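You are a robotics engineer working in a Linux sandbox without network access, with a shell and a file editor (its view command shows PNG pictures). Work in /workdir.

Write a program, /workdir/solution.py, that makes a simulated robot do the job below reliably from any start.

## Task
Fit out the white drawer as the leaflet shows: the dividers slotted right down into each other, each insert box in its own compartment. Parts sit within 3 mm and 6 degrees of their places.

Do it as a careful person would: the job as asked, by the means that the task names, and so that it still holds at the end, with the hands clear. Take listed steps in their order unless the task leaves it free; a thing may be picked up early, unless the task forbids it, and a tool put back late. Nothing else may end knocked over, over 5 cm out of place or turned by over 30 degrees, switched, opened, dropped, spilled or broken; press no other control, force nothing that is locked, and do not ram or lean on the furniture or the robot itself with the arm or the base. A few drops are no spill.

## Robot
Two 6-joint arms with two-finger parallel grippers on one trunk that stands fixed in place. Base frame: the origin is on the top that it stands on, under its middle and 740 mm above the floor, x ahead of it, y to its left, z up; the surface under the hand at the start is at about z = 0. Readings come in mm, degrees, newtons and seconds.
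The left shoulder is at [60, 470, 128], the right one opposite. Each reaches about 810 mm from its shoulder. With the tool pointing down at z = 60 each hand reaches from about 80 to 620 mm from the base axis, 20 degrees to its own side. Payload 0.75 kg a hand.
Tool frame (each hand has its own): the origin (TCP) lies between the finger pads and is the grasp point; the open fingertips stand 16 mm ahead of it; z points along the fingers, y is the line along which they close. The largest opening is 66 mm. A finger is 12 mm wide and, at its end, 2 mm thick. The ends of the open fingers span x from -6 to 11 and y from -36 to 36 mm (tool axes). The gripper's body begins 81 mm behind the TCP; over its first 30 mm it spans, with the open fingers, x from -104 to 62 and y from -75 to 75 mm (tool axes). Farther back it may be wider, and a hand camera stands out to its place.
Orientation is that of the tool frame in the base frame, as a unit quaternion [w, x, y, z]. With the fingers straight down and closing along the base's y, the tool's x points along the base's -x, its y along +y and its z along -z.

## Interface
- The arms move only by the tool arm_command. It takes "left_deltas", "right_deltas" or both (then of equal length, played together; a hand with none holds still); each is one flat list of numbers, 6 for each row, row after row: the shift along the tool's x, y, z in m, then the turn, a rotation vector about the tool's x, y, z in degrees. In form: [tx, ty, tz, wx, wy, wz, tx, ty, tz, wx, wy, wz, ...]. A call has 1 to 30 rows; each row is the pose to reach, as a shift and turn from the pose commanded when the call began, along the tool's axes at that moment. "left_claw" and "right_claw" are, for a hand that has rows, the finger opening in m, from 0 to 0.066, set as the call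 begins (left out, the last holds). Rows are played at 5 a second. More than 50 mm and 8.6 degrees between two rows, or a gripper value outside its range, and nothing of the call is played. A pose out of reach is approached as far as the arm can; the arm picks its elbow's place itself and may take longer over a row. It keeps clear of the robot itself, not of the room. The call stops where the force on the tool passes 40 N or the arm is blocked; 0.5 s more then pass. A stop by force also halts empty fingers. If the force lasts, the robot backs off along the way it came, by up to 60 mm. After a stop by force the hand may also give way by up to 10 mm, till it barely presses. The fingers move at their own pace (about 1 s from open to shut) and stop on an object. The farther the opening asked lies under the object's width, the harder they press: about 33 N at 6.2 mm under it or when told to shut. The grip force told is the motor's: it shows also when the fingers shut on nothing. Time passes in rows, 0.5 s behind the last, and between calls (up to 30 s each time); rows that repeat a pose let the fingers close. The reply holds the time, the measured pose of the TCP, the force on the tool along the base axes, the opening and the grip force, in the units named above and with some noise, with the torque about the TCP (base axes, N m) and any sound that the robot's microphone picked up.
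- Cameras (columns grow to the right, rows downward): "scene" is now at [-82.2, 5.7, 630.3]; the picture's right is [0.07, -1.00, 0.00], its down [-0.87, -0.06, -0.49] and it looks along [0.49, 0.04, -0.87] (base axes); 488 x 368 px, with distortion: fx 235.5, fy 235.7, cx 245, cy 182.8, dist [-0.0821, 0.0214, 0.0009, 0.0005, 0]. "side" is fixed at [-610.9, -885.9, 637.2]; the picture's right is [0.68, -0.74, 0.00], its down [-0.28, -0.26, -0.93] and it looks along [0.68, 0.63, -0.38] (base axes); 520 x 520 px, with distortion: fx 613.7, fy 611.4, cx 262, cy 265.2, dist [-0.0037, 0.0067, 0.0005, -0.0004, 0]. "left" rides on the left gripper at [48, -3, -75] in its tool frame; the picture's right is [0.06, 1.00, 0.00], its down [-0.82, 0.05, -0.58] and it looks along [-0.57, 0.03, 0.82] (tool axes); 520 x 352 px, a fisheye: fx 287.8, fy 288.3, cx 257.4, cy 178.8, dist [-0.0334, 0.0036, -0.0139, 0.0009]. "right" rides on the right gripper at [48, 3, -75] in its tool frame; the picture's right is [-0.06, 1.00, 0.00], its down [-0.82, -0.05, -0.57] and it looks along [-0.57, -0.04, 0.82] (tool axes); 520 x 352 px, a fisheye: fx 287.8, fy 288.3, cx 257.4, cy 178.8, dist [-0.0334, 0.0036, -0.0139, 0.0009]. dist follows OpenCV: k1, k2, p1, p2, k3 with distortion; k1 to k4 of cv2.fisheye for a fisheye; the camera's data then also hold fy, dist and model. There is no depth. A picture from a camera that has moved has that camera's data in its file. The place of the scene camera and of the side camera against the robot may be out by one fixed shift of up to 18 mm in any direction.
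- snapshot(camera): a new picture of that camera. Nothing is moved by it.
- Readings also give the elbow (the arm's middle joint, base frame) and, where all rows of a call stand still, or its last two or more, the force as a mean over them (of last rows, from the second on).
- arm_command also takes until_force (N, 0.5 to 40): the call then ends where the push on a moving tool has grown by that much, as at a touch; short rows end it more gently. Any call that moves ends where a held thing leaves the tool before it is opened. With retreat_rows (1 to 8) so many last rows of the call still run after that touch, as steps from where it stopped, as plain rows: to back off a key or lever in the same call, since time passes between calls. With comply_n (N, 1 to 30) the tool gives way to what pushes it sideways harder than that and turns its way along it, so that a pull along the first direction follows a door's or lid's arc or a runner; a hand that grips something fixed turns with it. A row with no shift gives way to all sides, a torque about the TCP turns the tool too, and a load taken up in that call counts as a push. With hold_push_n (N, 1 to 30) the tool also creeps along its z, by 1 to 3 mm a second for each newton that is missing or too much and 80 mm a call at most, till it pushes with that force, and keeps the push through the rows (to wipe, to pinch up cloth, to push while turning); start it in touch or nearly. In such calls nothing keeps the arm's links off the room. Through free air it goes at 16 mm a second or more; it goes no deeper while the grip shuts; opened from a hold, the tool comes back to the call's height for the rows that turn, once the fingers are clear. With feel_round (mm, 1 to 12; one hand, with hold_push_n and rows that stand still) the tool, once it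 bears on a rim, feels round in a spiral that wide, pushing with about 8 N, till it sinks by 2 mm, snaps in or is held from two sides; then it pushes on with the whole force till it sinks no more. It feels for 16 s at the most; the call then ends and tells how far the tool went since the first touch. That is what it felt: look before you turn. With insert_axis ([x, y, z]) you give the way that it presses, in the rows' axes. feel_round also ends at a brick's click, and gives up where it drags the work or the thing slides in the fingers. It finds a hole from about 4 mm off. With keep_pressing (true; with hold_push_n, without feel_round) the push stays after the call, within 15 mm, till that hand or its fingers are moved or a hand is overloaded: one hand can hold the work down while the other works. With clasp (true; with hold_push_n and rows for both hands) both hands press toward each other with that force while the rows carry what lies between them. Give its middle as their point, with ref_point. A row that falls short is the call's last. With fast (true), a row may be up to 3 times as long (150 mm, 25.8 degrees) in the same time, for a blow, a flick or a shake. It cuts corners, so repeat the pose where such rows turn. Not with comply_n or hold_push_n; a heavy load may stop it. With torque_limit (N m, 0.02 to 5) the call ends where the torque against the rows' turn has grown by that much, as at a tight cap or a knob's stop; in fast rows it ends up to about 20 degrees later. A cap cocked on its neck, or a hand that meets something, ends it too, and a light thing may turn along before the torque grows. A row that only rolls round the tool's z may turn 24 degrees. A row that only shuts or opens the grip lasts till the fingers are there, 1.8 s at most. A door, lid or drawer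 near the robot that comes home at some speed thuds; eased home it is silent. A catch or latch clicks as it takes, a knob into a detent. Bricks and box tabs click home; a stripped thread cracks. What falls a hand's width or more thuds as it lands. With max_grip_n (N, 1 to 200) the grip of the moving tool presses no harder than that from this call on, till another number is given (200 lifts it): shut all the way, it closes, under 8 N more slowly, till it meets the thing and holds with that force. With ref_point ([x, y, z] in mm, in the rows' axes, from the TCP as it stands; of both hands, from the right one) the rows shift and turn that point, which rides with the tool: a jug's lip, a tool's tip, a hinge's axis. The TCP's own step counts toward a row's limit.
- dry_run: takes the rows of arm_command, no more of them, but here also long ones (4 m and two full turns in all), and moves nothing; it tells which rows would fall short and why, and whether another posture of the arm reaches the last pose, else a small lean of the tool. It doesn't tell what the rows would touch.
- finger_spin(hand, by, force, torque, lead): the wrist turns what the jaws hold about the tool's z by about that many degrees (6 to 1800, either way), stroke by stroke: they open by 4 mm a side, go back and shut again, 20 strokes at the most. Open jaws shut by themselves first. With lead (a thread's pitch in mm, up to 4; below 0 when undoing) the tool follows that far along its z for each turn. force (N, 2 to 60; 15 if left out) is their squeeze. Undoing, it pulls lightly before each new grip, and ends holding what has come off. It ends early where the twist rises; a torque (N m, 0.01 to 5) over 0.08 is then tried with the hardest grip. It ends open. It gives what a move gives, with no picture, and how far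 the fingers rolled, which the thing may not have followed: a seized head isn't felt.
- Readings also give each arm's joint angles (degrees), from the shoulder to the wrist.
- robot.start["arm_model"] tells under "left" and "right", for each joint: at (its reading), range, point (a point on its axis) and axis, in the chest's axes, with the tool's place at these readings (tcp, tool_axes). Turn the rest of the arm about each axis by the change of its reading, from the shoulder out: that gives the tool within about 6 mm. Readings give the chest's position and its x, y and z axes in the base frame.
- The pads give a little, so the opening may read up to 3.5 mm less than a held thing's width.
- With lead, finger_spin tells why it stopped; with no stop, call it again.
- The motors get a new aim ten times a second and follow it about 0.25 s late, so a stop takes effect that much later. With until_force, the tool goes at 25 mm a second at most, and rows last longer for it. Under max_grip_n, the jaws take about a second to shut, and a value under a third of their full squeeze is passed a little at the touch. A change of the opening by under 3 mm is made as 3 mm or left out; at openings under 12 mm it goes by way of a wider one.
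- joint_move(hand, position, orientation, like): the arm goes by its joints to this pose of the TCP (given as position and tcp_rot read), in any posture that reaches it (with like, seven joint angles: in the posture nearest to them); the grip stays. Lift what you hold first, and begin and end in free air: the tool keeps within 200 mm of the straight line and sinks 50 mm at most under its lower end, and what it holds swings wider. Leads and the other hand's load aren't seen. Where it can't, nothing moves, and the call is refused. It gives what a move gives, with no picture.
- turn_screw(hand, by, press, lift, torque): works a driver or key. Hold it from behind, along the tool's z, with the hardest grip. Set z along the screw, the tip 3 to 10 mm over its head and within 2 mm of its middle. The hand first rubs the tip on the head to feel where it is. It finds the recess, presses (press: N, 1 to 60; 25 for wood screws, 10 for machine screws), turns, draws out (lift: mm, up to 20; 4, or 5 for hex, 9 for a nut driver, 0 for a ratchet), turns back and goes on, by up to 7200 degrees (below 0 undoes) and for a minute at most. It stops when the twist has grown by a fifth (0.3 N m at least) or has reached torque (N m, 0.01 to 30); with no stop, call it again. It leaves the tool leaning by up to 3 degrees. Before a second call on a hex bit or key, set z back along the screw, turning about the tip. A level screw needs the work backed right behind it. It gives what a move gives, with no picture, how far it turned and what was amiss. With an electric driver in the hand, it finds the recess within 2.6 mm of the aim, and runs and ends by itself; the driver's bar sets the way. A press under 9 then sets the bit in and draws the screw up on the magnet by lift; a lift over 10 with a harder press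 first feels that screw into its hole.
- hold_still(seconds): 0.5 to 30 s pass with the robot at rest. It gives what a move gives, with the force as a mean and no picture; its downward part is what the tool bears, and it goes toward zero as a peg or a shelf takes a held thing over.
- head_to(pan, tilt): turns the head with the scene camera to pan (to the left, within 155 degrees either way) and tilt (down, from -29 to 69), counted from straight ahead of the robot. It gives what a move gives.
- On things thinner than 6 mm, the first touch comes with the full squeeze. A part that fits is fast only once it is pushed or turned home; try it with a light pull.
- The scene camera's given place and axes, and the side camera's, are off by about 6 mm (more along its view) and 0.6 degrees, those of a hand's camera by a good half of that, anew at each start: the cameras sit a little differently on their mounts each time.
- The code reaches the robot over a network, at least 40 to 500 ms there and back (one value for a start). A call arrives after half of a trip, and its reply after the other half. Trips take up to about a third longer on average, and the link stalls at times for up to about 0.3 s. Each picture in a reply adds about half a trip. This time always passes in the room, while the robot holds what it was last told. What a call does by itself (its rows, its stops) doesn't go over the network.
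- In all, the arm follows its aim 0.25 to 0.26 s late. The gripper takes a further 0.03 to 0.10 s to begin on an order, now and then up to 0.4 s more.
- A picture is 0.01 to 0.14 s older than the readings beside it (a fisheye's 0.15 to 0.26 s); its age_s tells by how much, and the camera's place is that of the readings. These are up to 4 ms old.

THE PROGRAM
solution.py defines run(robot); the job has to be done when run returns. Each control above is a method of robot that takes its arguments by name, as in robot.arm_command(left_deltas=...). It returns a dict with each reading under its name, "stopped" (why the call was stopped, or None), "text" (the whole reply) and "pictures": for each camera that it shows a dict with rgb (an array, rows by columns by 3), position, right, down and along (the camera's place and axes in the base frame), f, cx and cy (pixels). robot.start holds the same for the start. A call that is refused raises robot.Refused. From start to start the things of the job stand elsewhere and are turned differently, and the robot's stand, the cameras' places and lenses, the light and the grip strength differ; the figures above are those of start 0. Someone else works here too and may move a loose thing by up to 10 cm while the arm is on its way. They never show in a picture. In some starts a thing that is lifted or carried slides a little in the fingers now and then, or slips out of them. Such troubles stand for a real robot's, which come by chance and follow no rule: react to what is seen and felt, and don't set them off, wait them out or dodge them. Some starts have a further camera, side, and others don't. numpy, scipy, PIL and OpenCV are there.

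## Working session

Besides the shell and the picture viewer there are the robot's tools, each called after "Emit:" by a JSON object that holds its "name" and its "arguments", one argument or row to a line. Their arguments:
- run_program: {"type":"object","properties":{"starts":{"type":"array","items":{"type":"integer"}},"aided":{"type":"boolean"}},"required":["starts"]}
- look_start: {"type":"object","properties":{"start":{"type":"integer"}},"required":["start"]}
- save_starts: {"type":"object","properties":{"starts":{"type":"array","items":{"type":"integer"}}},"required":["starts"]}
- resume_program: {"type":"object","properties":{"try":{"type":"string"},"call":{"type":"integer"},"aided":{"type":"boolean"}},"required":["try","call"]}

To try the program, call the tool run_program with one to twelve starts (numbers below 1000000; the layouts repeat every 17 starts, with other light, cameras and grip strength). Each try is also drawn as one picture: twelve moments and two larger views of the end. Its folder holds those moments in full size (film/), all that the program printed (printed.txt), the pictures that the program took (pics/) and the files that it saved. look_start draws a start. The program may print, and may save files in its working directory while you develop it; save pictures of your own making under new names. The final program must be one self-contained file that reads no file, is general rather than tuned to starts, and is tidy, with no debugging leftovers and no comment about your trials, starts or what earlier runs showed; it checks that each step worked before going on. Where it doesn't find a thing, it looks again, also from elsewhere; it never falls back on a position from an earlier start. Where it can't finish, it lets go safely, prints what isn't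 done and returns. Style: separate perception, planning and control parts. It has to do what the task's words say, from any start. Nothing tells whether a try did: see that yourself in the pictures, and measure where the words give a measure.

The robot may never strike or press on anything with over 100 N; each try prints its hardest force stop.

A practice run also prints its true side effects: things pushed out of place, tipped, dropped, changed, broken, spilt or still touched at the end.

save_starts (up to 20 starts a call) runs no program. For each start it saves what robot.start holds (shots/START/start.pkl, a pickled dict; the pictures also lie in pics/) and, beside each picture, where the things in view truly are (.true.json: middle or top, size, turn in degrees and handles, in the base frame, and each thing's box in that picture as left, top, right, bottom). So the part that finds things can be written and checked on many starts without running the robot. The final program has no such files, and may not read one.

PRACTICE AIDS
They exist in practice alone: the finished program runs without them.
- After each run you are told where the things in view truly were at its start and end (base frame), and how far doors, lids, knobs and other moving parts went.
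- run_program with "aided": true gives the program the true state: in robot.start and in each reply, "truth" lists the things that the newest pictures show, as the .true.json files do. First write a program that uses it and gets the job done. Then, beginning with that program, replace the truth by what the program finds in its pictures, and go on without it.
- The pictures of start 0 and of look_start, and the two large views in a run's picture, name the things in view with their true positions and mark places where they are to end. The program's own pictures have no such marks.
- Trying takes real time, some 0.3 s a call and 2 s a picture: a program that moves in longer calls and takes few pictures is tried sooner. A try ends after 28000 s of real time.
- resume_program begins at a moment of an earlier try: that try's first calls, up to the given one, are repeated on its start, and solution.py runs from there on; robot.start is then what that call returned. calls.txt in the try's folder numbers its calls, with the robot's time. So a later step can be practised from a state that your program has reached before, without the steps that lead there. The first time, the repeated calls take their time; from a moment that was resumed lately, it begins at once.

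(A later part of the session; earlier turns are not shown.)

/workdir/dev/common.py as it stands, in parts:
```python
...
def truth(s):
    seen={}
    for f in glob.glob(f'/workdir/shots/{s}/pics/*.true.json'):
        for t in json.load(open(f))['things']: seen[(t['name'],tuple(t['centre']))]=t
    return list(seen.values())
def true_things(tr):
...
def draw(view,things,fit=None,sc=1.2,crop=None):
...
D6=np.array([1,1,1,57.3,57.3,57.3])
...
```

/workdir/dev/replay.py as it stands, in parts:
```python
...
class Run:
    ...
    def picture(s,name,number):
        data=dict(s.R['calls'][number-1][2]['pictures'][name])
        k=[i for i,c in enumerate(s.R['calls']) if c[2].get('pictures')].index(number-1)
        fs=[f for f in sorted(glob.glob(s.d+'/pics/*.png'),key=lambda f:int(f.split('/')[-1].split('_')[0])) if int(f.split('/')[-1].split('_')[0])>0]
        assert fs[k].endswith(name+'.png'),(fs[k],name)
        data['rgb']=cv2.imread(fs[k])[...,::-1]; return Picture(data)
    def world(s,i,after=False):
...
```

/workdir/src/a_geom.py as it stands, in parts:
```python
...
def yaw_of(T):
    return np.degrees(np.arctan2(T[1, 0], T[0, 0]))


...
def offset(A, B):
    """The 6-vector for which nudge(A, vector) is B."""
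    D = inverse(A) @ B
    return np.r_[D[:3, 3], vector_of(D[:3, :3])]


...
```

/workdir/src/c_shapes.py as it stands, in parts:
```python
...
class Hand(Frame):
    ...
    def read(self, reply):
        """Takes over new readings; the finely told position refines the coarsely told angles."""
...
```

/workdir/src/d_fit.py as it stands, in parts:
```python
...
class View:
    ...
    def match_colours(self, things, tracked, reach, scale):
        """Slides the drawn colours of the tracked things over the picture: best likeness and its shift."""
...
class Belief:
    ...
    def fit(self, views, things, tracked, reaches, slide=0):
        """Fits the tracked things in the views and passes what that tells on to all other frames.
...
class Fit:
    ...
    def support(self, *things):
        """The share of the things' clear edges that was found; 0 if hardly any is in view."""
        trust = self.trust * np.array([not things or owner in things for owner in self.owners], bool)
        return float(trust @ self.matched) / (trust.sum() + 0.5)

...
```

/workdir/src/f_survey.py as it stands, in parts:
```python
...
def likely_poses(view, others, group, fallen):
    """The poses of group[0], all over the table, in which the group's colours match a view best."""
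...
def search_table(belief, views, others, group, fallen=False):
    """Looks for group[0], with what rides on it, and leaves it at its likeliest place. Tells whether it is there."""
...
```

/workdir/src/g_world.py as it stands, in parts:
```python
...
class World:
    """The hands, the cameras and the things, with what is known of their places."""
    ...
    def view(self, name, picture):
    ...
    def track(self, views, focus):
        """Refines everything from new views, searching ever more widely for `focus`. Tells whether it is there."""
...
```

Emit:
{"name": "run_program", "arguments": {
  "starts": [3,4,7,10,11,12,14,15,16,26,28,22],
  "aided": true
}}

```text
start 3: the program ran to its end; ended at 684 s after 369 calls; force stops 0; side effects: none; picture: runs/012_start3/film.png
truly, at the start (base frame, mm): white drawer middle [289.0, 36.0, 31.0], turned -99.0 degrees; long divider middle [199.0, 381.0, 29.0], turned -87.0 degrees; long divider middle [259.0, 384.0, 29.0], turned -87.0 degrees; short divider middle [158.0, -216.0, 29.0], turned -94.0 degrees; short divider middle [208.0, -220.0, 29.0], turned -94.0 degrees; short divider middle [258.0, -224.0, 29.0], turned -94.0 degrees; red insert box middle [362.0, 256.0, 30.0], turned -55.0 degrees; red insert box middle [352.0, -171.0, 30.0], turned -76.0 degrees; blue insert box middle [479.0, -281.0, 30.0], turned -38.0 degrees; blue insert box middle [532.0, 311.0, 30.0], turned -9.0 degrees; leaflet middle [533.0, 11.0, 133.0], turned -89.0 degrees; wide slotted holder middle [208.0, -220.0, 11.0], turned -94.0 degrees; short slotted holder middle [229.0, 382.0, 11.0], turned -87.0 degrees
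truly, at the end (base frame, mm): white drawer middle [289.0, 36.0, 31.0], turned -99.0 degrees; long divider middle [324.0, 30.0, 32.0], turned -99.0 degrees; long divider middle [270.0, 39.0, 32.0], turned -99.0 degrees; short divider middle [305.0, 88.0, 32.0], turned 171.0 degrees; short divider middle [297.0, 35.0, 32.0], turned 171.0 degrees; short divider middle [289.0, -18.0, 32.0], turned 171.0 degrees; red insert box middle [255.0, 124.0, 39.0], turned -8.0 degrees; red insert box middle [339.0, -54.0, 39.0], turned -9.0 degrees; blue insert box middle [240.0, 16.0, 39.0], turned -9.0 degrees; blue insert box middle [302.0, 62.0, 39.0], turned -100.0 degrees; short slotted holder middle [229.0, 382.0, 11.0], turned -87.0 degrees; wide slotted holder middle [206.0, -220.0, 11.0], turned -94.0 degrees
The drawer is fitted out.

start 4: the program ran to its end; ended at 661 s after 356 calls; force stops 0; side effects: none; picture: runs/012_start4/film.png
truly, at the start (base frame, mm): white drawer middle [300.0, 85.0, 31.0], turned -94.0 degrees; long divider middle [191.0, 382.0, 29.0], turned -109.0 degrees; long divider middle [248.0, 363.0, 29.0], turned -109.0 degrees; short divider middle [232.0, -196.0, 29.0], turned -67.0 degrees; short divider middle [278.0, -176.0, 29.0], turned -67.0 degrees; short divider middle [324.0, -156.0, 29.0], turned -67.0 degrees; red insert box middle [406.0, 361.0, 30.0], turned 44.0 degrees; red insert box middle [437.0, -103.0, 30.0], turned 58.0 degrees; blue insert box middle [431.0, -251.0, 30.0], turned -173.0 degrees; blue insert box middle [399.0, 279.0, 30.0], turned -110.0 degrees; wide slotted holder middle [278.0, -176.0, 11.0], turned -67.0 degrees; leaflet middle [599.0, 100.0, 133.0], turned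 -90.0 degrees; short slotted holder middle [219.0, 373.0, 11.0], turned -109.0 degrees
truly, at the end (base frame, mm): white drawer middle [301.0, 85.0, 31.0], turned -94.0 degrees; long divider middle [336.0, 82.0, 32.0], turned -94.0 degrees; long divider middle [282.0, 85.0, 32.0], turned -94.0 degrees; short divider middle [305.0, 30.0, 32.0], turned 176.0 degrees; short divider middle [312.0, 137.0, 32.0], turned 176.0 degrees; short divider middle [309.0, 83.0, 32.0], turned -4.0 degrees; red insert box middle [261.0, 168.0, 39.0], turned 85.0 degrees; red insert box middle [358.0, 0.0, 39.0], turned 86.0 degrees; blue insert box middle [252.0, 61.0, 39.0], turned -3.0 degrees; blue insert box middle [310.0, 111.0, 39.0], turned 176.0 degrees; short slotted holder middle [219.0, 373.0, 11.0], turned -109.0 degrees; wide slotted holder middle [278.0, -176.0, 11.0], turned -67.0 degrees
The drawer is fitted out.

start 7: the program ran to its end; ended at 573 s after 343 calls; force stops 0; side effects: none; picture: runs/012_start7/film.png
truly, at the start (base frame, mm): white drawer middle [280.0, -2.0, 31.0], turned -91.0 degrees; long divider middle [243.0, 298.0, 29.0], turned -70.0 degrees; long divider middle [300.0, 319.0, 29.0], turned -70.0 degrees; short divider middle [127.0, -241.0, 29.0], turned -117.0 degrees; short divider middle [172.0, -264.0, 29.0], turned -117.0 degrees; short divider middle [216.0, -287.0, 29.0], turned -117.0 degrees; red insert box middle [464.0, 280.0, 30.0], turned -163.0 degrees; red insert box middle [398.0, -216.0, 30.0], turned -79.0 degrees; blue insert box middle [442.0, -344.0, 30.0], turned 13.0 degrees; blue insert box middle [425.0, 98.0, 30.0], turned 176.0 degrees; wide slotted holder middle [172.0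, -264.0, 11.0], turned -117.0 degrees; short slotted holder middle [272.0, 309.0, 11.0], turned -70.0 degrees; leaflet middle [601.0, 7.0, 133.0], turned -91.0 degrees
truly, at the end (base frame, mm): white drawer middle [280.0, -2.0, 31.0], turned -91.0 degrees; long divider middle [315.0, -2.0, 32.0], turned -91.0 degrees; long divider middle [261.0, -1.0, 32.0], turned -91.0 degrees; short divider middle [287.0, -55.0, 32.0], turned 179.0 degrees; short divider middle [289.0, 53.0, 32.0], turned 179.0 degrees; short divider middle [288.0, -1.0, 32.0], turned 179.0 degrees; red insert box middle [235.0, 79.0, 39.0], turned 179.0 degrees; red insert box middle [342.0, -85.0, 39.0], turned -1.0 degrees; blue insert box middle [234.0, -27.0, 39.0], turned -1.0 degrees; blue insert box middle [289.0, 24.0, 39.0], turned 89.0 degrees; short slotted holder middle [271.0, 309.0, 11.0], turned -70.0 degrees; wide slotted holder middle [172.0, -264.0, 11.0], turned -117.0 degrees
The drawer is fitted out.

start 10: the program ran to its end; ended at 2835 s after 282 calls; force stops 0; side effects: none; picture: runs/012_start10/film.png
truly, at the start (base frame, mm): white drawer middle [289.0, -54.0, 31.0], turned -89.0 degrees; long divider middle [174.0, 260.0, 29.0], turned -92.0 degrees; long divider middle [234.0, 258.0, 29.0], turned -92.0 degrees; short divider middle [131.0, -315.0, 29.0], turned -67.0 degrees; short divider middle [177.0, -296.0, 29.0], turned -67.0 degrees; short divider middle [223.0, -276.0, 29.0], turned -67.0 degrees; red insert box middle [317.0, 272.0, 30.0], turned -93.0 degrees; red insert box middle [349.0, -309.0, 30.0], turned -91.0 degrees; blue insert box middle [381.0, -441.0, 30.0], turned 36.0 degrees; blue insert box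 middle [328.0, 166.0, 30.0], turned 118.0 degrees; leaflet middle [521.0, -102.0, 133.0], turned -90.0 degrees; short slotted holder middle [204.0, 259.0, 11.0], turned -92.0 degrees; wide slotted holder middle [177.0, -296.0, 11.0], turned -67.0 degrees
truly, at the end (base frame, mm): white drawer middle [289.0, -54.0, 31.0], turned -89.0 degrees; long divider middle [175.0, 261.0, 29.0], turned -92.0 degrees; long divider middle [270.0, -54.0, 32.0], turned -89.0 degrees; short divider middle [131.0, -315.0, 29.0], turned -67.0 degrees; short divider middle [177.0, -296.0, 29.0], turned -67.0 degrees; short divider middle [223.0, -276.0, 29.0], turned -67.0 degrees; red insert box middle [317.0, 272.0, 30.0], turned -93.0 degrees; red insert box middle [349.0, -309.0, 30.0], turned -91.0 degrees; blue insert box middle [381.0, -441.0, 30.0], turned 36.0 degrees; blue insert box middle [328.0, 166.0, 30.0], turned 118.0 degrees; wide slotted holder middle [177.0, -296.0, 11.0], turned -67.0 degrees; short slotted holder middle [205.0, 259.0, 11.0], turned -92.0 degrees; leaflet middle [521.0, -102.0, 133.0], turned -90.0 degrees
Trouble: stopped in row 8 (left hand): the held thing left the tool; the commanded pose is now the measured one
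Trouble: a long divider is not found
Trouble: there is no way to take a long divider to its place
Trouble: there is no way to take a long divider to its place
Trouble: there is no way to take a long divider to its place
Trouble: the long divider is not seen where it should be
Trouble: a long divider is not found
Trouble: a long divider is not found
Trouble: there is no way to take a long divider to its place
Trouble: a long divider is not found
Trouble: there is no way to take a long divider to its place
Not done: 1 x long divider, 3 x short divider, 2 x red insert box, 2 x blue insert box

start 11: the program ran to its end; ended at 818 s after 422 calls; force stops 0; side effects: none; picture: runs/012_start11/film.png
truly, at the start (base frame, mm): white drawer middle [368.0, 46.0, 31.0], turned -93.0 degrees; long divider middle [176.0, 332.0, 29.0], turned -106.0 degrees; long divider middle [233.0, 316.0, 29.0], turned -106.0 degrees; short divider middle [203.0, -201.0, 29.0], turned -84.0 degrees; short divider middle [252.0, -196.0, 29.0], turned -84.0 degrees; short divider middle [302.0, -191.0, 29.0], turned -84.0 degrees; red insert box middle [446.0, 369.0, 30.0], turned -51.0 degrees; red insert box middle [428.0, -144.0, 30.0], turned -111.0 degrees; blue insert box middle [500.0, -247.0, 30.0], turned -47.0 degrees; blue insert box middle [409.0, 295.0, 30.0], turned -87.0 degrees; wide slotted holder middle [252.0, -196.0, 11.0], turned -84.0 degrees; short slotted holder middle [204.0, 324.0, 11.0], turned -106.0 degrees; leaflet middle [599.0, 50.0, 133.0], turned -90.0 degrees
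truly, at the end (base frame, mm): white drawer middle [371.0, 46.0, 31.0], turned -92.0 degrees; long divider middle [406.0, 46.0, 32.0], turned -92.0 degrees; long divider middle [352.0, 46.0, 32.0], turned -92.0 degrees; short divider middle [381.0, 100.0, 32.0], turned 180.0 degrees; short divider middle [378.0, -8.0, 32.0], turned -179.0 degrees; short divider middle [379.0, 45.0, 32.0], turned 179.0 degrees; red insert box middle [328.0, 128.0, 39.0], turned -93.0 degrees; red insert box middle [429.0, -38.0, 39.0], turned -92.0 degrees; blue insert box middle [324.0, 18.0, 39.0], turned -93.0 degrees; blue insert box middle [380.0, 72.0, 39.0], turned 178.0 degrees; short slotted holder middle [204.0, 324.0, 11.0], turned -107.0 degrees; wide slotted holder middle [253.0, -196.0, 11.0], turned -84.0 degrees
Trouble: stopped in row 8 (right hand): the held thing left the tool; the commanded pose is now the measured one
The drawer is fitted out.

start 12: the program ran to its end; ended at 632 s after 359 calls; force stops 0; side effects: none; picture: runs/012_start12/film.png
truly, at the start (base frame, mm): white drawer middle [292.0, 22.0, 31.0], turned 93.0 degrees; long divider middle [225.0, 291.0, 29.0], turned -69.0 degrees; long divider middle [281.0, 312.0, 29.0], turned -69.0 degrees; short divider middle [181.0, -282.0, 29.0], turned -102.0 degrees; short divider middle [230.0, -292.0, 29.0], turned -102.0 degrees; short divider middle [279.0, -302.0, 29.0], turned -102.0 degrees; red insert box middle [393.0, 329.0, 30.0], turned 108.0 degrees; red insert box middle [355.0, -223.0, 30.0], turned 26.0 degrees; blue insert box middle [488.0, -337.0, 30.0], turned -87.0 degrees; blue insert box middle [407.0, 200.0, 30.0], turned -64.0 degrees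; short slotted holder middle [253.0, 302.0, 11.0], turned -69.0 degrees; wide slotted holder middle [230.0, -292.0, 11.0], turned -102.0 degrees; leaflet middle [556.0, -8.0, 133.0], turned -91.0 degrees
truly, at the end (base frame, mm): white drawer middle [292.0, 22.0, 31.0], turned 93.0 degrees; long divider middle [258.0, 20.0, 32.0], turned -87.0 degrees; long divider middle [312.0, 22.0, 32.0], turned -87.0 degrees; short divider middle [282.0, 75.0, 32.0], turned -177.0 degrees; short divider middle [285.0, 22.0, 32.0], turned -178.0 degrees; short divider middle [287.0, -32.0, 32.0], turned -177.0 degrees; red insert box middle [228.0, 98.0, 39.0], turned 3.0 degrees; red insert box middle [342.0, -56.0, 39.0], turned 2.0 degrees; blue insert box middle [286.0, -5.0, 39.0], turned 2.0 degrees; blue insert box middle [338.0, 49.0, 39.0], turned 2.0 degrees; wide slotted holder middle [229.0, -292.0, 11.0], turned -102.0 degrees; short slotted holder middle [252.0, 302.0, 11.0], turned -69.0 degrees
The drawer is fitted out.

start 14: the program ran to its end; ended at 586 s after 360 calls; force stops 0; side effects: none; picture: runs/012_start14/film.png
truly, at the start (base frame, mm): white drawer middle [260.0, -48.0, 31.0], turned -88.0 degrees; long divider middle [160.0, 263.0, 29.0], turned -115.0 degrees; long divider middle [214.0, 237.0, 29.0], turned -115.0 degrees; short divider middle [184.0, -284.0, 29.0], turned -83.0 degrees; short divider middle [234.0, -278.0, 29.0], turned -83.0 degrees; short divider middle [283.0, -272.0, 29.0], turned -83.0 degrees; red insert box middle [310.0, 227.0, 30.0], turned 1.0 degrees; red insert box middle [373.0, -237.0, 30.0], turned 114.0 degrees; blue insert box middle [449.0, -342.0, 30.0], turned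 160.0 degrees; blue insert box middle [366.0, 153.0, 30.0], turned 66.0 degrees; leaflet middle [533.0, -71.0, 133.0], turned -94.0 degrees; wide slotted holder middle [234.0, -278.0, 11.0], turned -83.0 degrees; short slotted holder middle [187.0, 250.0, 11.0], turned -115.0 degrees
truly, at the end (base frame, mm): white drawer middle [260.0, -43.0, 31.0], turned -89.0 degrees; long divider middle [295.0, -42.0, 32.0], turned -89.0 degrees; long divider middle [241.0, -43.0, 32.0], turned -89.0 degrees; short divider middle [269.0, -96.0, 32.0], turned -179.0 degrees; short divider middle [268.0, -42.0, 32.0], turned -179.0 degrees; short divider middle [267.0, 12.0, 32.0], turned -178.0 degrees; red insert box middle [212.0, 36.0, 39.0], turned 92.0 degrees; red insert box middle [325.0, -121.0, 39.0], turned -178.0 degrees; blue insert box middle [215.0, -71.0, 39.0], turned -179.0 degrees; blue insert box middle [267.0, -16.0, 39.0], turned 0.0 degrees; wide slotted holder middle [232.0, -279.0, 11.0], turned -83.0 degrees; short slotted holder middle [187.0, 250.0, 11.0], turned -115.0 degrees
The drawer is fitted out.

start 15: the program ran to its end; ended at 1349 s after 414 calls; force stops 0; side effects: none; picture: runs/012_start15/film.png
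truly, at the start (base frame, mm): white drawer middle [330.0, -37.0, 31.0], turned 88.0 degrees; long divider middle [201.0, 257.0, 29.0], turned -72.0 degrees; long divider middle [258.0, 276.0, 29.0], turned -72.0 degrees; short divider middle [89.0, -269.0, 29.0], turned -96.0 degrees; short divider middle [138.0, -274.0, 29.0], turned -96.0 degrees; short divider middle [188.0, -279.0, 29.0], turned -96.0 degrees; red insert box middle [481.0, 274.0, 30.0], turned -86.0 degrees; red insert box middle [350.0, -227.0, 30.0], turned -86.0 degrees; blue insert box middle [430.0, -266.0, 30.0], turned 82.0 degrees; blue insert box middle [344.0, 138.0, 30.0], turned -76.0 degrees; short slotted holder middle [229.0, 267.0, 11.0], turned -72.0 degrees; leaflet middle [549.0, 0.0, 133.0], turned -90.0 degrees; wide slotted holder middle [138.0, -274.0, 11.0], turned -96.0 degrees
truly, at the end (base frame, mm): white drawer middle [330.0, -37.0, 31.0], turned 88.0 degrees; long divider middle [295.0, -36.0, 32.0], turned -92.0 degrees; long divider middle [349.0, -38.0, 32.0], turned -92.0 degrees; short divider middle [325.0, 17.0, 32.0], turned 178.0 degrees; short divider middle [320.0, -90.0, 32.0], turned 178.0 degrees; short divider middle [322.0, -37.0, 32.0], turned 177.0 degrees; red insert box middle [272.0, 44.0, 39.0], turned -92.0 degrees; red insert box middle [374.0, -119.0, 39.0], turned -92.0 degrees; blue insert box middle [321.0, -64.0, 39.0], turned 177.0 degrees; blue insert box middle [376.0, -13.0, 39.0], turned -2.0 degrees; short slotted holder middle [228.0, 267.0, 11.0], turned -72.0 degrees; wide slotted holder middle [139.0, -274.0, 11.0], turned -96.0 degrees
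Trouble: the long divider is not seen where it should be
Trouble: the long divider is not seen where it should be
Trouble: there is no way to take a long divider to its place
The drawer is fitted out.

start 16: the program ran to its end; ended at 721 s after 376 calls; force stops 0; side effects: none; picture: runs/012_start16/film.png
truly, at the start (base frame, mm): white drawer middle [257.0, 4.0, 31.0], turned 4.0 degrees; long divider middle [187.0, 225.0, 29.0], turned -56.0 degrees; long divider middle [237.0, 259.0, 29.0], turned -56.0 degrees; short divider middle [151.0, -232.0, 29.0], turned -108.0 degrees; short divider middle [198.0, -247.0, 29.0], turned -108.0 degrees; short divider middle [246.0, -262.0, 29.0], turned -108.0 degrees; red insert box middle [352.0, 271.0, 30.0], turned 164.0 degrees; red insert box middle [337.0, -277.0, 30.0], turned 29.0 degrees; blue insert box middle [385.0, -361.0, 30.0], turned 89.0 degrees; blue insert box middle [376.0, 181.0, 30.0], turned 131.0 degrees; short slotted holder middle [212.0, 242.0, 11.0], turned -56.0 degrees; leaflet middle [551.0, -69.0, 133.0], turned -89.0 degrees; wide slotted holder middle [198.0, -247.0, 11.0], turned -108.0 degrees
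truly, at the end (base frame, mm): white drawer middle [255.0, 2.0, 31.0], turned 4.0 degrees; long divider middle [252.0, 37.0, 32.0], turned 3.0 degrees; long divider middle [256.0, -16.0, 32.0], turned 4.0 degrees; short divider middle [308.0, 14.0, 32.0], turned -86.0 degrees; short divider middle [255.0, 10.0, 32.0], turned -86.0 degrees; short divider middle [201.0, 7.0, 32.0], turned -86.0 degrees; red insert box middle [333.0, 68.0, 39.0], turned 94.0 degrees; red insert box middle [178.0, -47.0, 39.0], turned 94.0 degrees; blue insert box middle [286.0, -42.0, 39.0], turned -176.0 degrees; blue insert box middle [228.0, 9.0, 39.0], turned 94.0 degrees; wide slotted holder middle [197.0, -247.0, 11.0], turned -108.0 degrees; short slotted holder middle [212.0, 242.0, 11.0], turned -56.0 degrees
Trouble: the blue insert box is not seen where it should be
The drawer is fitted out.

start 26: the program ran to its end; ended at 608 s after 354 calls; force stops 0; side effects: none; picture: runs/012_start26/film.png
truly, at the start (base frame, mm): white drawer middle [293.0, 87.0, 31.0], turned -89.0 degrees; long divider middle [215.0, 356.0, 29.0], turned -110.0 degrees; long divider middle [271.0, 336.0, 29.0], turned -110.0 degrees; short divider middle [180.0, -231.0, 29.0], turned -64.0 degrees; short divider middle [225.0, -209.0, 29.0], turned -64.0 degrees; short divider middle [270.0, -187.0, 29.0], turned -64.0 degrees; red insert box middle [530.0, 378.0, 30.0], turned 3.0 degrees; red insert box middle [391.0, -143.0, 30.0], turned 63.0 degrees; blue insert box middle [470.0, -259.0, 30.0], turned -135.0 degrees; blue insert box middle [381.0, 289.0, 30.0], turned -82.0 degrees; wide slotted holder middle [225.0, -209.0, 11.0], turned -64.0 degrees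; leaflet middle [599.0, 50.0, 133.0], turned -90.0 degrees; short slotted holder middle [243.0, 346.0, 11.0], turned -110.0 degrees
truly, at the end (base frame, mm): white drawer middle [292.0, 90.0, 31.0], turned -89.0 degrees; long divider middle [274.0, 89.0, 32.0], turned -89.0 degrees; long divider middle [327.0, 91.0, 32.0], turned -89.0 degrees; short divider middle [301.0, 36.0, 32.0], turned -176.0 degrees; short divider middle [299.0, 144.0, 32.0], turned -177.0 degrees; short divider middle [300.0, 90.0, 32.0], turned -177.0 degrees; red insert box middle [245.0, 168.0, 39.0], turned 1.0 degrees; red insert box middle [357.0, 11.0, 39.0], turned 91.0 degrees; blue insert box middle [248.0, 61.0, 39.0], turned -178.0 degrees; blue insert box middle [300.0, 117.0, 39.0], turned -179.0 degrees; short slotted holder middle [242.0, 346.0, 11.0], turned -110.0 degrees; wide slotted holder middle [224.0, -210.0, 11.0], turned -64.0 degrees
The drawer is fitted out.

start 28: the program ran to its end; ended at 649 s after 386 calls; force stops 0; side effects: none; picture: runs/012_start28/film.png
truly, at the start (base frame, mm): white drawer middle [368.0, 46.0, 31.0], turned -93.0 degrees; long divider middle [176.0, 332.0, 29.0], turned -106.0 degrees; long divider middle [233.0, 316.0, 29.0], turned -106.0 degrees; short divider middle [203.0, -201.0, 29.0], turned -84.0 degrees; short divider middle [252.0, -196.0, 29.0], turned -84.0 degrees; short divider middle [302.0, -191.0, 29.0], turned -84.0 degrees; red insert box middle [446.0, 369.0, 30.0], turned -51.0 degrees; red insert box middle [428.0, -144.0, 30.0], turned -111.0 degrees; blue insert box middle [500.0, -247.0, 30.0], turned -47.0 degrees; blue insert box middle [409.0, 295.0, 30.0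], turned -87.0 degrees; wide slotted holder middle [252.0, -196.0, 11.0], turned -84.0 degrees; short slotted holder middle [204.0, 324.0, 11.0], turned -106.0 degrees; leaflet middle [599.0, 50.0, 133.0], turned -90.0 degrees
truly, at the end (base frame, mm): white drawer middle [369.0, 46.0, 31.0], turned -93.0 degrees; long divider middle [403.0, 44.0, 32.0], turned -93.0 degrees; long divider middle [350.0, 46.0, 32.0], turned -93.0 degrees; short divider middle [379.0, 99.0, 32.0], turned 177.0 degrees; short divider middle [374.0, -8.0, 32.0], turned 178.0 degrees; short divider middle [376.0, 45.0, 32.0], turned 178.0 degrees; red insert box middle [325.0, 130.0, 39.0], turned -93.0 degrees; red insert box middle [425.0, -38.0, 39.0], turned -93.0 degrees; blue insert box middle [321.0, 22.0, 39.0], turned -93.0 degrees; blue insert box middle [378.0, 73.0, 39.0], turned 177.0 degrees; short slotted holder middle [202.0, 325.0, 11.0], turned -106.0 degrees; wide slotted holder middle [252.0, -196.0, 11.0], turned -84.0 degrees
The drawer is fitted out.

start 22: the program ran to its end; ended at 2625 s after 340 calls; force stops 0; side effects: none; picture: runs/012_start22/film.png
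truly, at the start (base frame, mm): white drawer middle [289.0, 15.0, 31.0], turned -88.0 degrees; long divider middle [212.0, 301.0, 29.0], turned -121.0 degrees; long divider middle [263.0, 270.0, 29.0], turned -121.0 degrees; short divider middle [133.0, -272.0, 29.0], turned -64.0 degrees; short divider middle [178.0, -250.0, 29.0], turned -64.0 degrees; short divider middle [223.0, -228.0, 29.0], turned -64.0 degrees; red insert box middle [374.0, 299.0, 30.0], turned 41.0 degrees; red insert box middle [405.0, -242.0, 30.0], turned -122.0 degrees; blue insert box middle [399.0, -395.0, 30.0], turned -73.0 degrees; blue insert box middle [531.0, 313.0, 30.0], turned -164.0 degrees; wide slotted holder middle [178.0, -250.0, 11.0], turned -64.0 degrees; short slotted holder middle [237.0, 285.0, 11.0], turned -121.0 degrees; leaflet middle [588.0, -7.0, 133.0], turned -92.0 degrees
truly, at the end (base frame, mm): white drawer middle [289.0, 15.0, 31.0], turned -88.0 degrees; long divider middle [212.0, 301.0, 29.0], turned -121.0 degrees; long divider middle [263.0, 270.0, 29.0], turned -121.0 degrees; short divider middle [133.0, -272.0, 29.0], turned -64.0 degrees; short divider middle [178.0, -250.0, 29.0], turned -64.0 degrees; short divider middle [223.0, -228.0, 29.0], turned -64.0 degrees; red insert box middle [374.0, 299.0, 30.0], turned 41.0 degrees; red insert box middle [405.0, -242.0, 30.0], turned -122.0 degrees; blue insert box middle [399.0, -395.0, 30.0], turned -73.0 degrees; blue insert box middle [531.0, 313.0, 30.0], turned -164.0 degrees; short slotted holder middle [237.0, 285.0, 11.0], turned -121.0 degrees; wide slotted holder middle [178.0, -250.0, 11.0], turned -64.0 degrees
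Trouble: the drawer or the leaflet's plan is not found
Trouble: the drawer or the leaflet's plan is not found
Trouble: the drawer or the leaflet's plan is not found
Trouble: the drawer or the leaflet's plan is not found
Trouble: the drawer or the leaflet's plan is not found
Trouble: the drawer or the leaflet's plan is not found
Trouble: the drawer or the leaflet's plan is not found
Trouble: the drawer or the leaflet's plan is not found
Trouble: the drawer or the leaflet's plan is not found
Trouble: the drawer or the leaflet's plan is not found
Trouble: the drawer or the leaflet's plan is not found
Not done: the drawer or the leaflet's plan was not found.
```

```bash
cd /workdir; python dev/sum.py runs/012_start{3,4,7,11,12,14,16,26,28} | cut -c1-260 | sed -E 's/ => .*//' | awk '/^##/{printf "\n%s",$2;next}{sub(/^\[[0-9]+ [0-9]+s\] /,""); printf " ¦ %s",$0}'; echo; grep -E "search|found|LOOK|SEEN|HARD" runs/012_start22/log.txt | head -24 | cut -c1-150
```

```text
runs/012_start3 ¦ long L s27 l0:aa <H5 .93/.79 .95/.96>.| 38 16/18 0 ¦ long L s27 l0:aaaa.....| 41 22 2 0 ¦ short R s0 l0:aa..| 37 19 0 ¦ short R s0 l5:aa.....| 37 19 1 ¦ short L s52 l20:aaa <H62 .71/.89 .75/.89 .72/.90>......| 38 18 0 ¦ red L s0 l0:aa.| 40 17 1 ¦ red R s0 l0:aa.| 40 18 8 7 ¦ blue L s0 l0:aa <H104 .69/.91 .79/.93 .80/.94>.| <H109 .78/.95 .81/.95 .79/.95> 41 19 6 6 ¦ blue R s0 l0:aa <H118 .80/.94 .97/.96>.| 40 18 0
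runs/012_start4 ¦ long L s27 l0:aa <H5 .86/.74 .85/.92>.| 49 49 w 42/44 21/23 0 ¦ long L s27 l0:aa.| 39/41 19 -1/1 ¦ short R s0 l0:aa...| 37 22 w 19 -1 ¦ short L s52 l15:aaa <H47 .80/.92 .82/.93 .82/.93>.| 35 18 0 ¦ short L s52 l20:aa <H60 .77/.92 .76/.92 .78/.93>.| 36 18 0 ¦ red L s0 l0:aa.| 40 18 3/6 5 ¦ red R s0 l10:aa.| 40 19 5 4 ¦ blue L s0 l0:aa.| 41 19 1 ¦ blue R s0 l10:aa...| 41 20 3
runs/012_start7 ¦ long L s27 l0:aa <H5 .91/.75 .91/.95>.| 39/41 18 -1 ¦ long L s27 l0:aa..| 39/41 18 0 <H26 .76/.90 .77/.91 .75/.92> ¦ short R s0 l0:aa.| 36 19 -1 ¦ short R s0 l0:aa..| 37 19 -1 ¦ short R s0 l10:aa... <H61 .81/.90 .96/.91>...| 37/39 20 0 <H66 .79/.89 .79/.89 .79/.89> ¦ red R s0 l0:aa.| 39 18 4 ¦ red L s0 l0:aa.| 40 17 7 7 ¦ blue R s0 l0:aa.| 40 16 -1/1 ¦ blue L s0 l0: <H107 .82/.85 .82/.85 .82/.85>aa.| 40/42 20 0
runs/012_start11 ¦ long L s27 l0:aa.......| 38 16 0 ¦ long L s27 l0:aa....| 39 17 0 ¦ short R s0 l5:aa...| 36 22 w 17 -1 ¦ short R HANDOVERaa ¦ short L s0 l20:aa <H53 .76/.96 .76/.97 .76/.97>...... <H59 .81/.96 .87/.97>...| <H61 .80/.95 .83/.95> 35 18 0 ¦ short R HANDOVERaa ¦ short L s0 l20:aaa <H74 .73/.96 .73/.96 .73/.96>....| 36 22 w 17 -1 ¦ red L s0 l0:aaa.| 39 18 2 ¦ red R s0 l10:aa..| 40 13 0 ¦ blue L s0 l0:aa <H117 .79/.91 .81/.91 .82/.91>.| 40 16 1 ¦ blue R s0 l10:aa {374 STOP/SOUND stopped in row 8 (right hand): the held thing left the tool; the commanded pose is now the measured one None} {374 TROUBLE stopped in row 8 (right hand): the held thing left the tool; the commanded pose is now the me ¦ blue R s0 l10:aa <H134 .80/.94 .87/.94>. <H138 .81/.93 .81/.93 .81/.93>| 40 18 2/6 3/7
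runs/012_start12 ¦ long L s27 l0:aa....| 38/39 17 0 ¦ long L s27 l0:aa..| 38/40 17 -1 ¦ short R s0 l0:aa..| 37 19 0 ¦ short R s0 l0:aa.| 37 18 0 ¦ short R s52 l5:aa...| 37/39 18 0 ¦ red L s0 l0:aaa.| 43 43.| <H81 .80/.95 .82/.95> 41 21 <H83 .79/.96 .76/.96 .80/.95> 2 ¦ red R s0 l0:aa.| 41 20 4 4 ¦ blue R s0 l0:aa..| 40/42 22 0 ¦ blue L s0 l0:aa.| 40 19 1
runs/012_start14 ¦ long L s27 l0:aaa.....| 39 18 0 ¦ long L s27 l5:aa....| 40 19 0 ¦ short R s0 l0:aa.| 37 19 0 ¦ short R s0 l0:aa......| 38 20 0 ¦ short R s0 l0:aa...| 37/39 18 0 ¦ red R s0 l0:aa.| 41 19 4 4 ¦ red L s0 l0:aa.| 38 18 1 ¦ blue L s0 l0:aa.| <H107 .78/.94 .80/.94 .81/.94> 39 17 1 ¦ blue R s0 l0:aa <H115 .82/.93 .92/.94> <H118 .82/.94 .82/.94 .81/.94>. <H119 .81/.94 .86/.94>.| 40 20 1
runs/012_start16 ¦ long L s27 l0:aa......| 40 18 0 ¦ long L s27 l0:aa...| 40 19 -1 ¦ short R s0 l0:aa...| 37 22 w 17 0 ¦ short R s0 l0:aa......| 37 19 0 ¦ short R s0 l5:aa..| 38 18 0 ¦ red R s0 l0:aa.| <H78 .81/.93 .81/.94 .81/.94> 41 21 2 ¦ red L s0 l0:aa.| 41 22 5 5 ¦ blue R s0 l0:aa.| 40/42 20 0 ¦ blue L s0 l0: <N110 .02/.30 .02/.30 .01/.29> {328 TROUBLE the blue insert box is not seen where it should be} {335 ! found blue [449.7 234.6  27.3] 130.74 4.35} ¦ blue L s0 l0:aa <H116 .79/.95 .82/.96 .81/.95>...| 39 17 0
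runs/012_start26 ¦ long L s27 l0:aa..| 38/40 17 0 ¦ long L s27 l0: <H15 .82/.93 .88/.94>a <H16 .81/.92 .81/.93 .83/.94>aa.| 41 20 0 ¦ short R s0 l5:aa...| 37 16 0 ¦ short L s52 l20:aa..| 38 21 w 16/21 w <H53 .79/.93 .81/.93 .82/.93> 11 <H54 .80/.93 .81/.93 .82/.93> 0 ¦ short L s52 l25:aa...| 37 18 0 ¦ red L s0 l0:aa.| 40 19 4 1 ¦ red R s0 l10:aa.| 40 20 4 ¦ blue L s0 l0:aa <H100 .82/.91 .82/.90 .81/.90>.| 40 19 1 ¦ blue R s0 l10:aa <H113 .76/.93 .79/.93 .80/.94>..| 39 18 <H120 .80/.91 .80/.91 .80/.91> 1
runs/012_start28 ¦ long L s27 l0:aa......| 41 20 -3/1 ¦ long L s27 l0:aa.| 40 19 -2/0 ¦ short R s0 l5:aa..| 36 18 0 ¦ short R HANDOVERaa ¦ short L s0 l20:aa <H49 .77/.95 .78/.95 .78/.95>.| 33/40 17 0 ¦ short R HANDOVERaaaa ¦ short L s0 l20:aa..| 38 19 -1 ¦ red L s0 l0:aa.| 42 21 5 5 ¦ red R s0 l10:aa...| 42 22 3 ¦ blue L s0 l0:aa <H111 .80/.93 .78/.93 .81/.93>. <H115 .82/.96 .81/.96 .83/.96>| <H116 .76/.95 .80/.96 .84/.96> 42 39 23 4 2 ¦ blue R s0 l10:aa <H126 .81/.95 .78/.93 .78/.94>..| 45 40 22 3
[11 22s] search drawer 0.83 0.99
[11 22s] found drawer [288.9  21.6  31. ] -87.36 0.00
[11 22s] search leaflet 0.16 0.45
[11 22s] search long holder 0.87 0.95
[11 22s] found long holder [236.7 292.6  11. ] 59.06 0.00
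[11 22s] search short holder 0.88 0.98
[11 22s] found short holder [ 180.7 -244.3   11. ] 116.88 0.00
[11 22s] search red 0.86 0.97
[11 22s] found red [373.8 307.1  30. ] 40.03 0.00
[11 22s] search blue 0.81 0.96
[11 22s] found blue [ 401.7 -388.1   30. ] 19.28 0.00
[11 22s] search red 0.84 0.97
[11 22s] found red [ 407.7 -234.5   30. ] 60.98 0.00
[11 22s] search blue 0.80 0.96
[11 22s] found blue [529.9 321.7  30. ] 20.28 0.00
[13 45s] LOOK 0 blue sup 0.99 all 0.98 blur 18.3; r[-7.1  6.9 -0.1 -3.3 -2.  -1.2] f [-1.2  2.5 -0.  -0.   0.  -2.1]
[13 45s] search leaflet 0.22 0.60
[16 69s] LOOK 1 blue sup 0.98 all 0.98 blur 6.3; r[-5.5  1.5 -1.9  1.1 -1.7 -1.1] f [ 0.2 -1.5  0.   0.   0.   0.4]
[16 69s] search leaflet 0.20 0.58
[19 97s] LOOK 2 blue sup 0.98 all 0.99 blur 7.2; r[-1.3  1.2  0.3 -0.1 -1.5  1.5] f [ 0.1 -0.9 -0.  -0.   0.   0.2]
[19 97s] search leaflet 0.20 0.55
[22 121s] LOOK 3 blue sup 0.98 all 0.98 blur 5.9; r[-5.8  0.8 -1.1  0.6 -1.3 -0.9] f [-0.4 -0.6  0.   0.   0.   0.1]
[22 121s] search leaflet 0.19 0.56
[25 151s] LOOK 4 drawer sup 0.98 all 0.98 blur 10.5; r[ 1.5 -7.1 -2.6 -0.3  0.1  1.7] f [-0.6 -1.9  0.   0.  -0.  -0.4]
```

```bash
cd /workdir && cat > dev/s7.py <<'EOF'
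exec(open('/workdir/dev/replay.py').read())
def note(*a): print(*a)
R=Run('runs/012_start22'); W=World(R.R['start']); n=[i for i,c in enumerate(R.R['calls']) if 'scene' in c[2].get('pictures',{})][0]
W.read([c[2] for c in R.R['calls'][:n] if c[0]=='arm_command'][-1])
v=W.view('scene',R.picture('scene',n+1))
T={t.kind:t for t in true_things(truth(5))}
search_table(W.belief,[v],[],[W.drawer]); root=W.leaflet; others=[W.drawer]
P=likely_poses(v,others,[root],False)
print('true',T['leaflet'].world[:2,3],yaw_of(T['leaflet'].world))
for p in P:
    root.local=p; print('  ',p[:2,3],round(yaw_of(p)),v.match_colours(others+[root],[root],0,2))
root.local=T['leaflet'].world; print('  at truth',v.match_colours(others+[root],[root],8,2),v.match_colours(others+[root],[root],48,4))
cv2.imwrite('view/m.png',draw(v,others+[root],sc=1.2))
EOF
python dev/s7.py;  python dev/sum.py runs/012_start{10,15} | cut -c1-900 | head -12
```

```text
search drawer 0.8283960353744446 0.9933107280764182
true [494.06  -3.72] -92.0
   [ 455.11 -378.48] -100 (np.float32(0.49546105), array([0, 0]))
   [ 443.88 -367.4 ] -105 (np.float32(0.49003235), array([0, 0]))
   [ 450.05 -475.48] -80 (np.float32(0.4824538), array([0, 0]))
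   [ 457.31 -385.34] -95 (np.float32(0.46622247), array([0, 0]))
   [ 445.9  -458.38] -85 (np.float32(0.47420838), array([0, 0]))
   [ 443.65 -351.95] -110 (np.float32(0.4589316), array([0, 0]))
   [ 455.11 -378.48] 80 (np.float32(0.14484048), array([0, 0]))
   [ 443.88 -367.4 ] 75 (np.float32(0.13444749), array([0, 0]))
  at truth (np.float32(0.47835952), array([-2,  0])) (np.float32(0.5663385), array([-4,  0]))
## runs/012_start10
[11 16s] long L s27 l0:aa <H5 .96/.72 .96/.97>..| 37/40 16 0 => 0.5 -0.1 -0.3 0.7 0.1 -0.2
[47 95s] long L s27 l5:aa {55 STOP/SOUND stopped in row 8 (left hand): the held thing left the tool; the commanded pose is now the measured one None} {55 TROUBLE stopped in row 8 (left hand): the held thing left the tool; the commanded pose is now the measured one} <H19 .81/.91 .81/.91 .81/.91> <H20 .81/.92 .81/.92 .81/.92> {89 TROUBLE a long divider is not found} {112 ! found long [252.4 -93.5 -23.7] 98.05 79.18} {112 TROUBLE there is no way to take a long divider to its place} {124 ! found long [227.2 -71.3  17.5] 92.96 33.06} {124 TROUBLE there is no way to take a long divider to its place} {136 ! found long [233.3 -74.   24.8] 97.49 140.21} {136 TROUBLE there is no way to take a long divider to its place} {148 ! found long [332.3  65.9  18.7] 1.74 19.13}
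[148 1212s] long R s81 l5: <H42 .00/.95 .65/.95 .00/.95> <N43 .00/.98 .00/.98 .00/.98> {152 TROUBLE the long divider is not seen where it should be} {184 TROUBLE a long divider is not found} {214 TROUBLE a long divider is not found} {231 ! found long [228.9 -32.1  25.1] -88.63 179.22} {231 TROUBLE there is no way to take a long divider to its place} {262 TROUBLE a long divider is not found} {279 ! found long [226.  -35.1  43.3] 90.19 152.08} {279 TROUBLE there is no way to take a long divider to its place} END 2835s real 6767.21
## runs/012_start15
[11 20s] long L s27 l0: <N1 .24/.25 .40/.28 .17/.46> {13 TROUBLE the long divider is not seen where it should be} <N2 .00/.25 .00/.32 .00/.23> <N3 .00/.20 .00/.32 .00/.50> {19 ! found long [409.8  10.7  87.5] 86.43 154.59}
[19 90s] long L s27 l5: <H4 .35/.29 .75/.44 .04/.16> <H5 .83/.65 .94/.75 .94/.77>a <H6 .83/.64 .82/.63 .85/.65>a <H7 .92/.68 .94/.77 .96/.82>a <H8 .91/.75 .94/.79 .96/.83>a <H9 .97/.82 .77/.67 .98/.81> <H10 .89/.76 .82/.88> <H12 .77/.81 .77/.81 .77/.80>.. <H14 .83/.77 .89/.82 .88/.81>... <H15 .85/.79 .84/.79 .91/.87>..| 38/42 18 0 => 0.6 0.9 -0.1 1.0 0.2 0.1
[67 211s] long L HANDOVER <N21 .00/.84 .34/.87 .51/.88> {70 TROUBLE the long divider is not seen where it should be} <N22 .39/.94 .55/.94 .42/.92> <N23 .00/.94 .00/.94 .00/.98> <H24 .73/.81 .86/.88> {90 ! found long [258.  -34.   40.9] -92.17 141.93} {90 TROUBLE there is no way to take a long divider to its place} <H33 .74/.84 .76/.85 .76/.85> {111 ! found long [266.4 284.2  28.3] -72.12 0.07}
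[111 711s] long L s27 l5:aa.| 39/44 18 0 => 0.6 0.5 -0.1 0.9 0.1 -0.0
[145 806s] short R s0 l0:aa <H54 .79/.91 .79/.91 .79/.91>....| 37 22 w 16 -1 => -0.2 -0.1 -0.3 0.4 -0.2 -0.1
[189 896s] short R s0 l0:aa.| 38 19 0 => 0.3 -0.3 -0.4 -0.4 0.2 -0.0
[225 973s] short R s0 l5:aa.....| 37/39 20 1 => 0.2 -0.2 -0.4 -0.5 -0.1 -0.1
```

View /workdir/view/m.png

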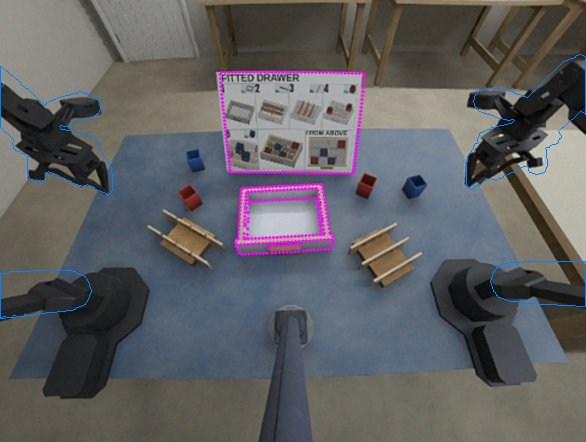

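```bash
cd /workdir && cat > dev/r2.py <<'EOF'
exec(open('/workdir/dev/replay.py').read())
R=Run(sys.argv[1]); ims=[]
for i in map(int,sys.argv[2:]):
    W,views,f=R.world(i); e0={h:x.world.copy() for h,x in W.hands.items()}
    row=[draw(v,W.things,sc=.9) for v in views]
    def note_fit(fit,focus,blur):
        print(i,'%.2f %.2f %.1f'%(fit.support(focus),fit.support(),blur),*[offset(e0[h],x.world)*D6 for h,x in W.hands.items()]); global last; last=[draw(v,W.things,fit,sc=.9) for v in views]
    W.track(views,f); ims.append(np.hstack([cv2.resize(x,(468,317)) for x in row+last]))
cv2.imwrite('view/m.png',np.vstack(ims))
EOF
python dev/r2.py runs/012_start15 1 2; grep mount runs/012_start*/log.txt | awk '{printf "%s ",$NF}'
```

```text
1 0.23 0.23 29.0 [-8.91 12.49 -6.92 -3.88 -2.29  0.36] [0. 0. 0. 0. 0. 0.]
1 0.30 0.26 29.4 [-8.28 12.86 -5.67 -3.85 -2.67  0.62] [0. 0. 0. 0. 0. 0.]
1 0.15 0.46 32.9 [-2.36 22.97 -0.64 -5.35  1.95  4.79] [0. 0. 0. 0. 0. 0.]
2 0.00 0.95 22.6 [-12.08  14.52  -0.25  -5.41  -1.53   4.87] [0. 0. 0. 0. 0. 0.]
2 0.00 0.64 23.1 [-13.4   19.44 -26.96  -5.67  -3.33   4.67] [0. 0. 0. 0. 0. 0.]
2 0.00 0.70 26.7 [-13.    16.55 -14.18  -5.65  -2.21   4.59] [0. 0. 0. 0. 0. 0.]
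0.77 0.82 0.79 0.73 0.79 0.85 0.81 0.73 0.79 0.77 0.80 0.81 0.77 0.80 0.79 0.77 0.77 0.76 0.77 0.76 0.86 0.79 0.80 0.66 
```

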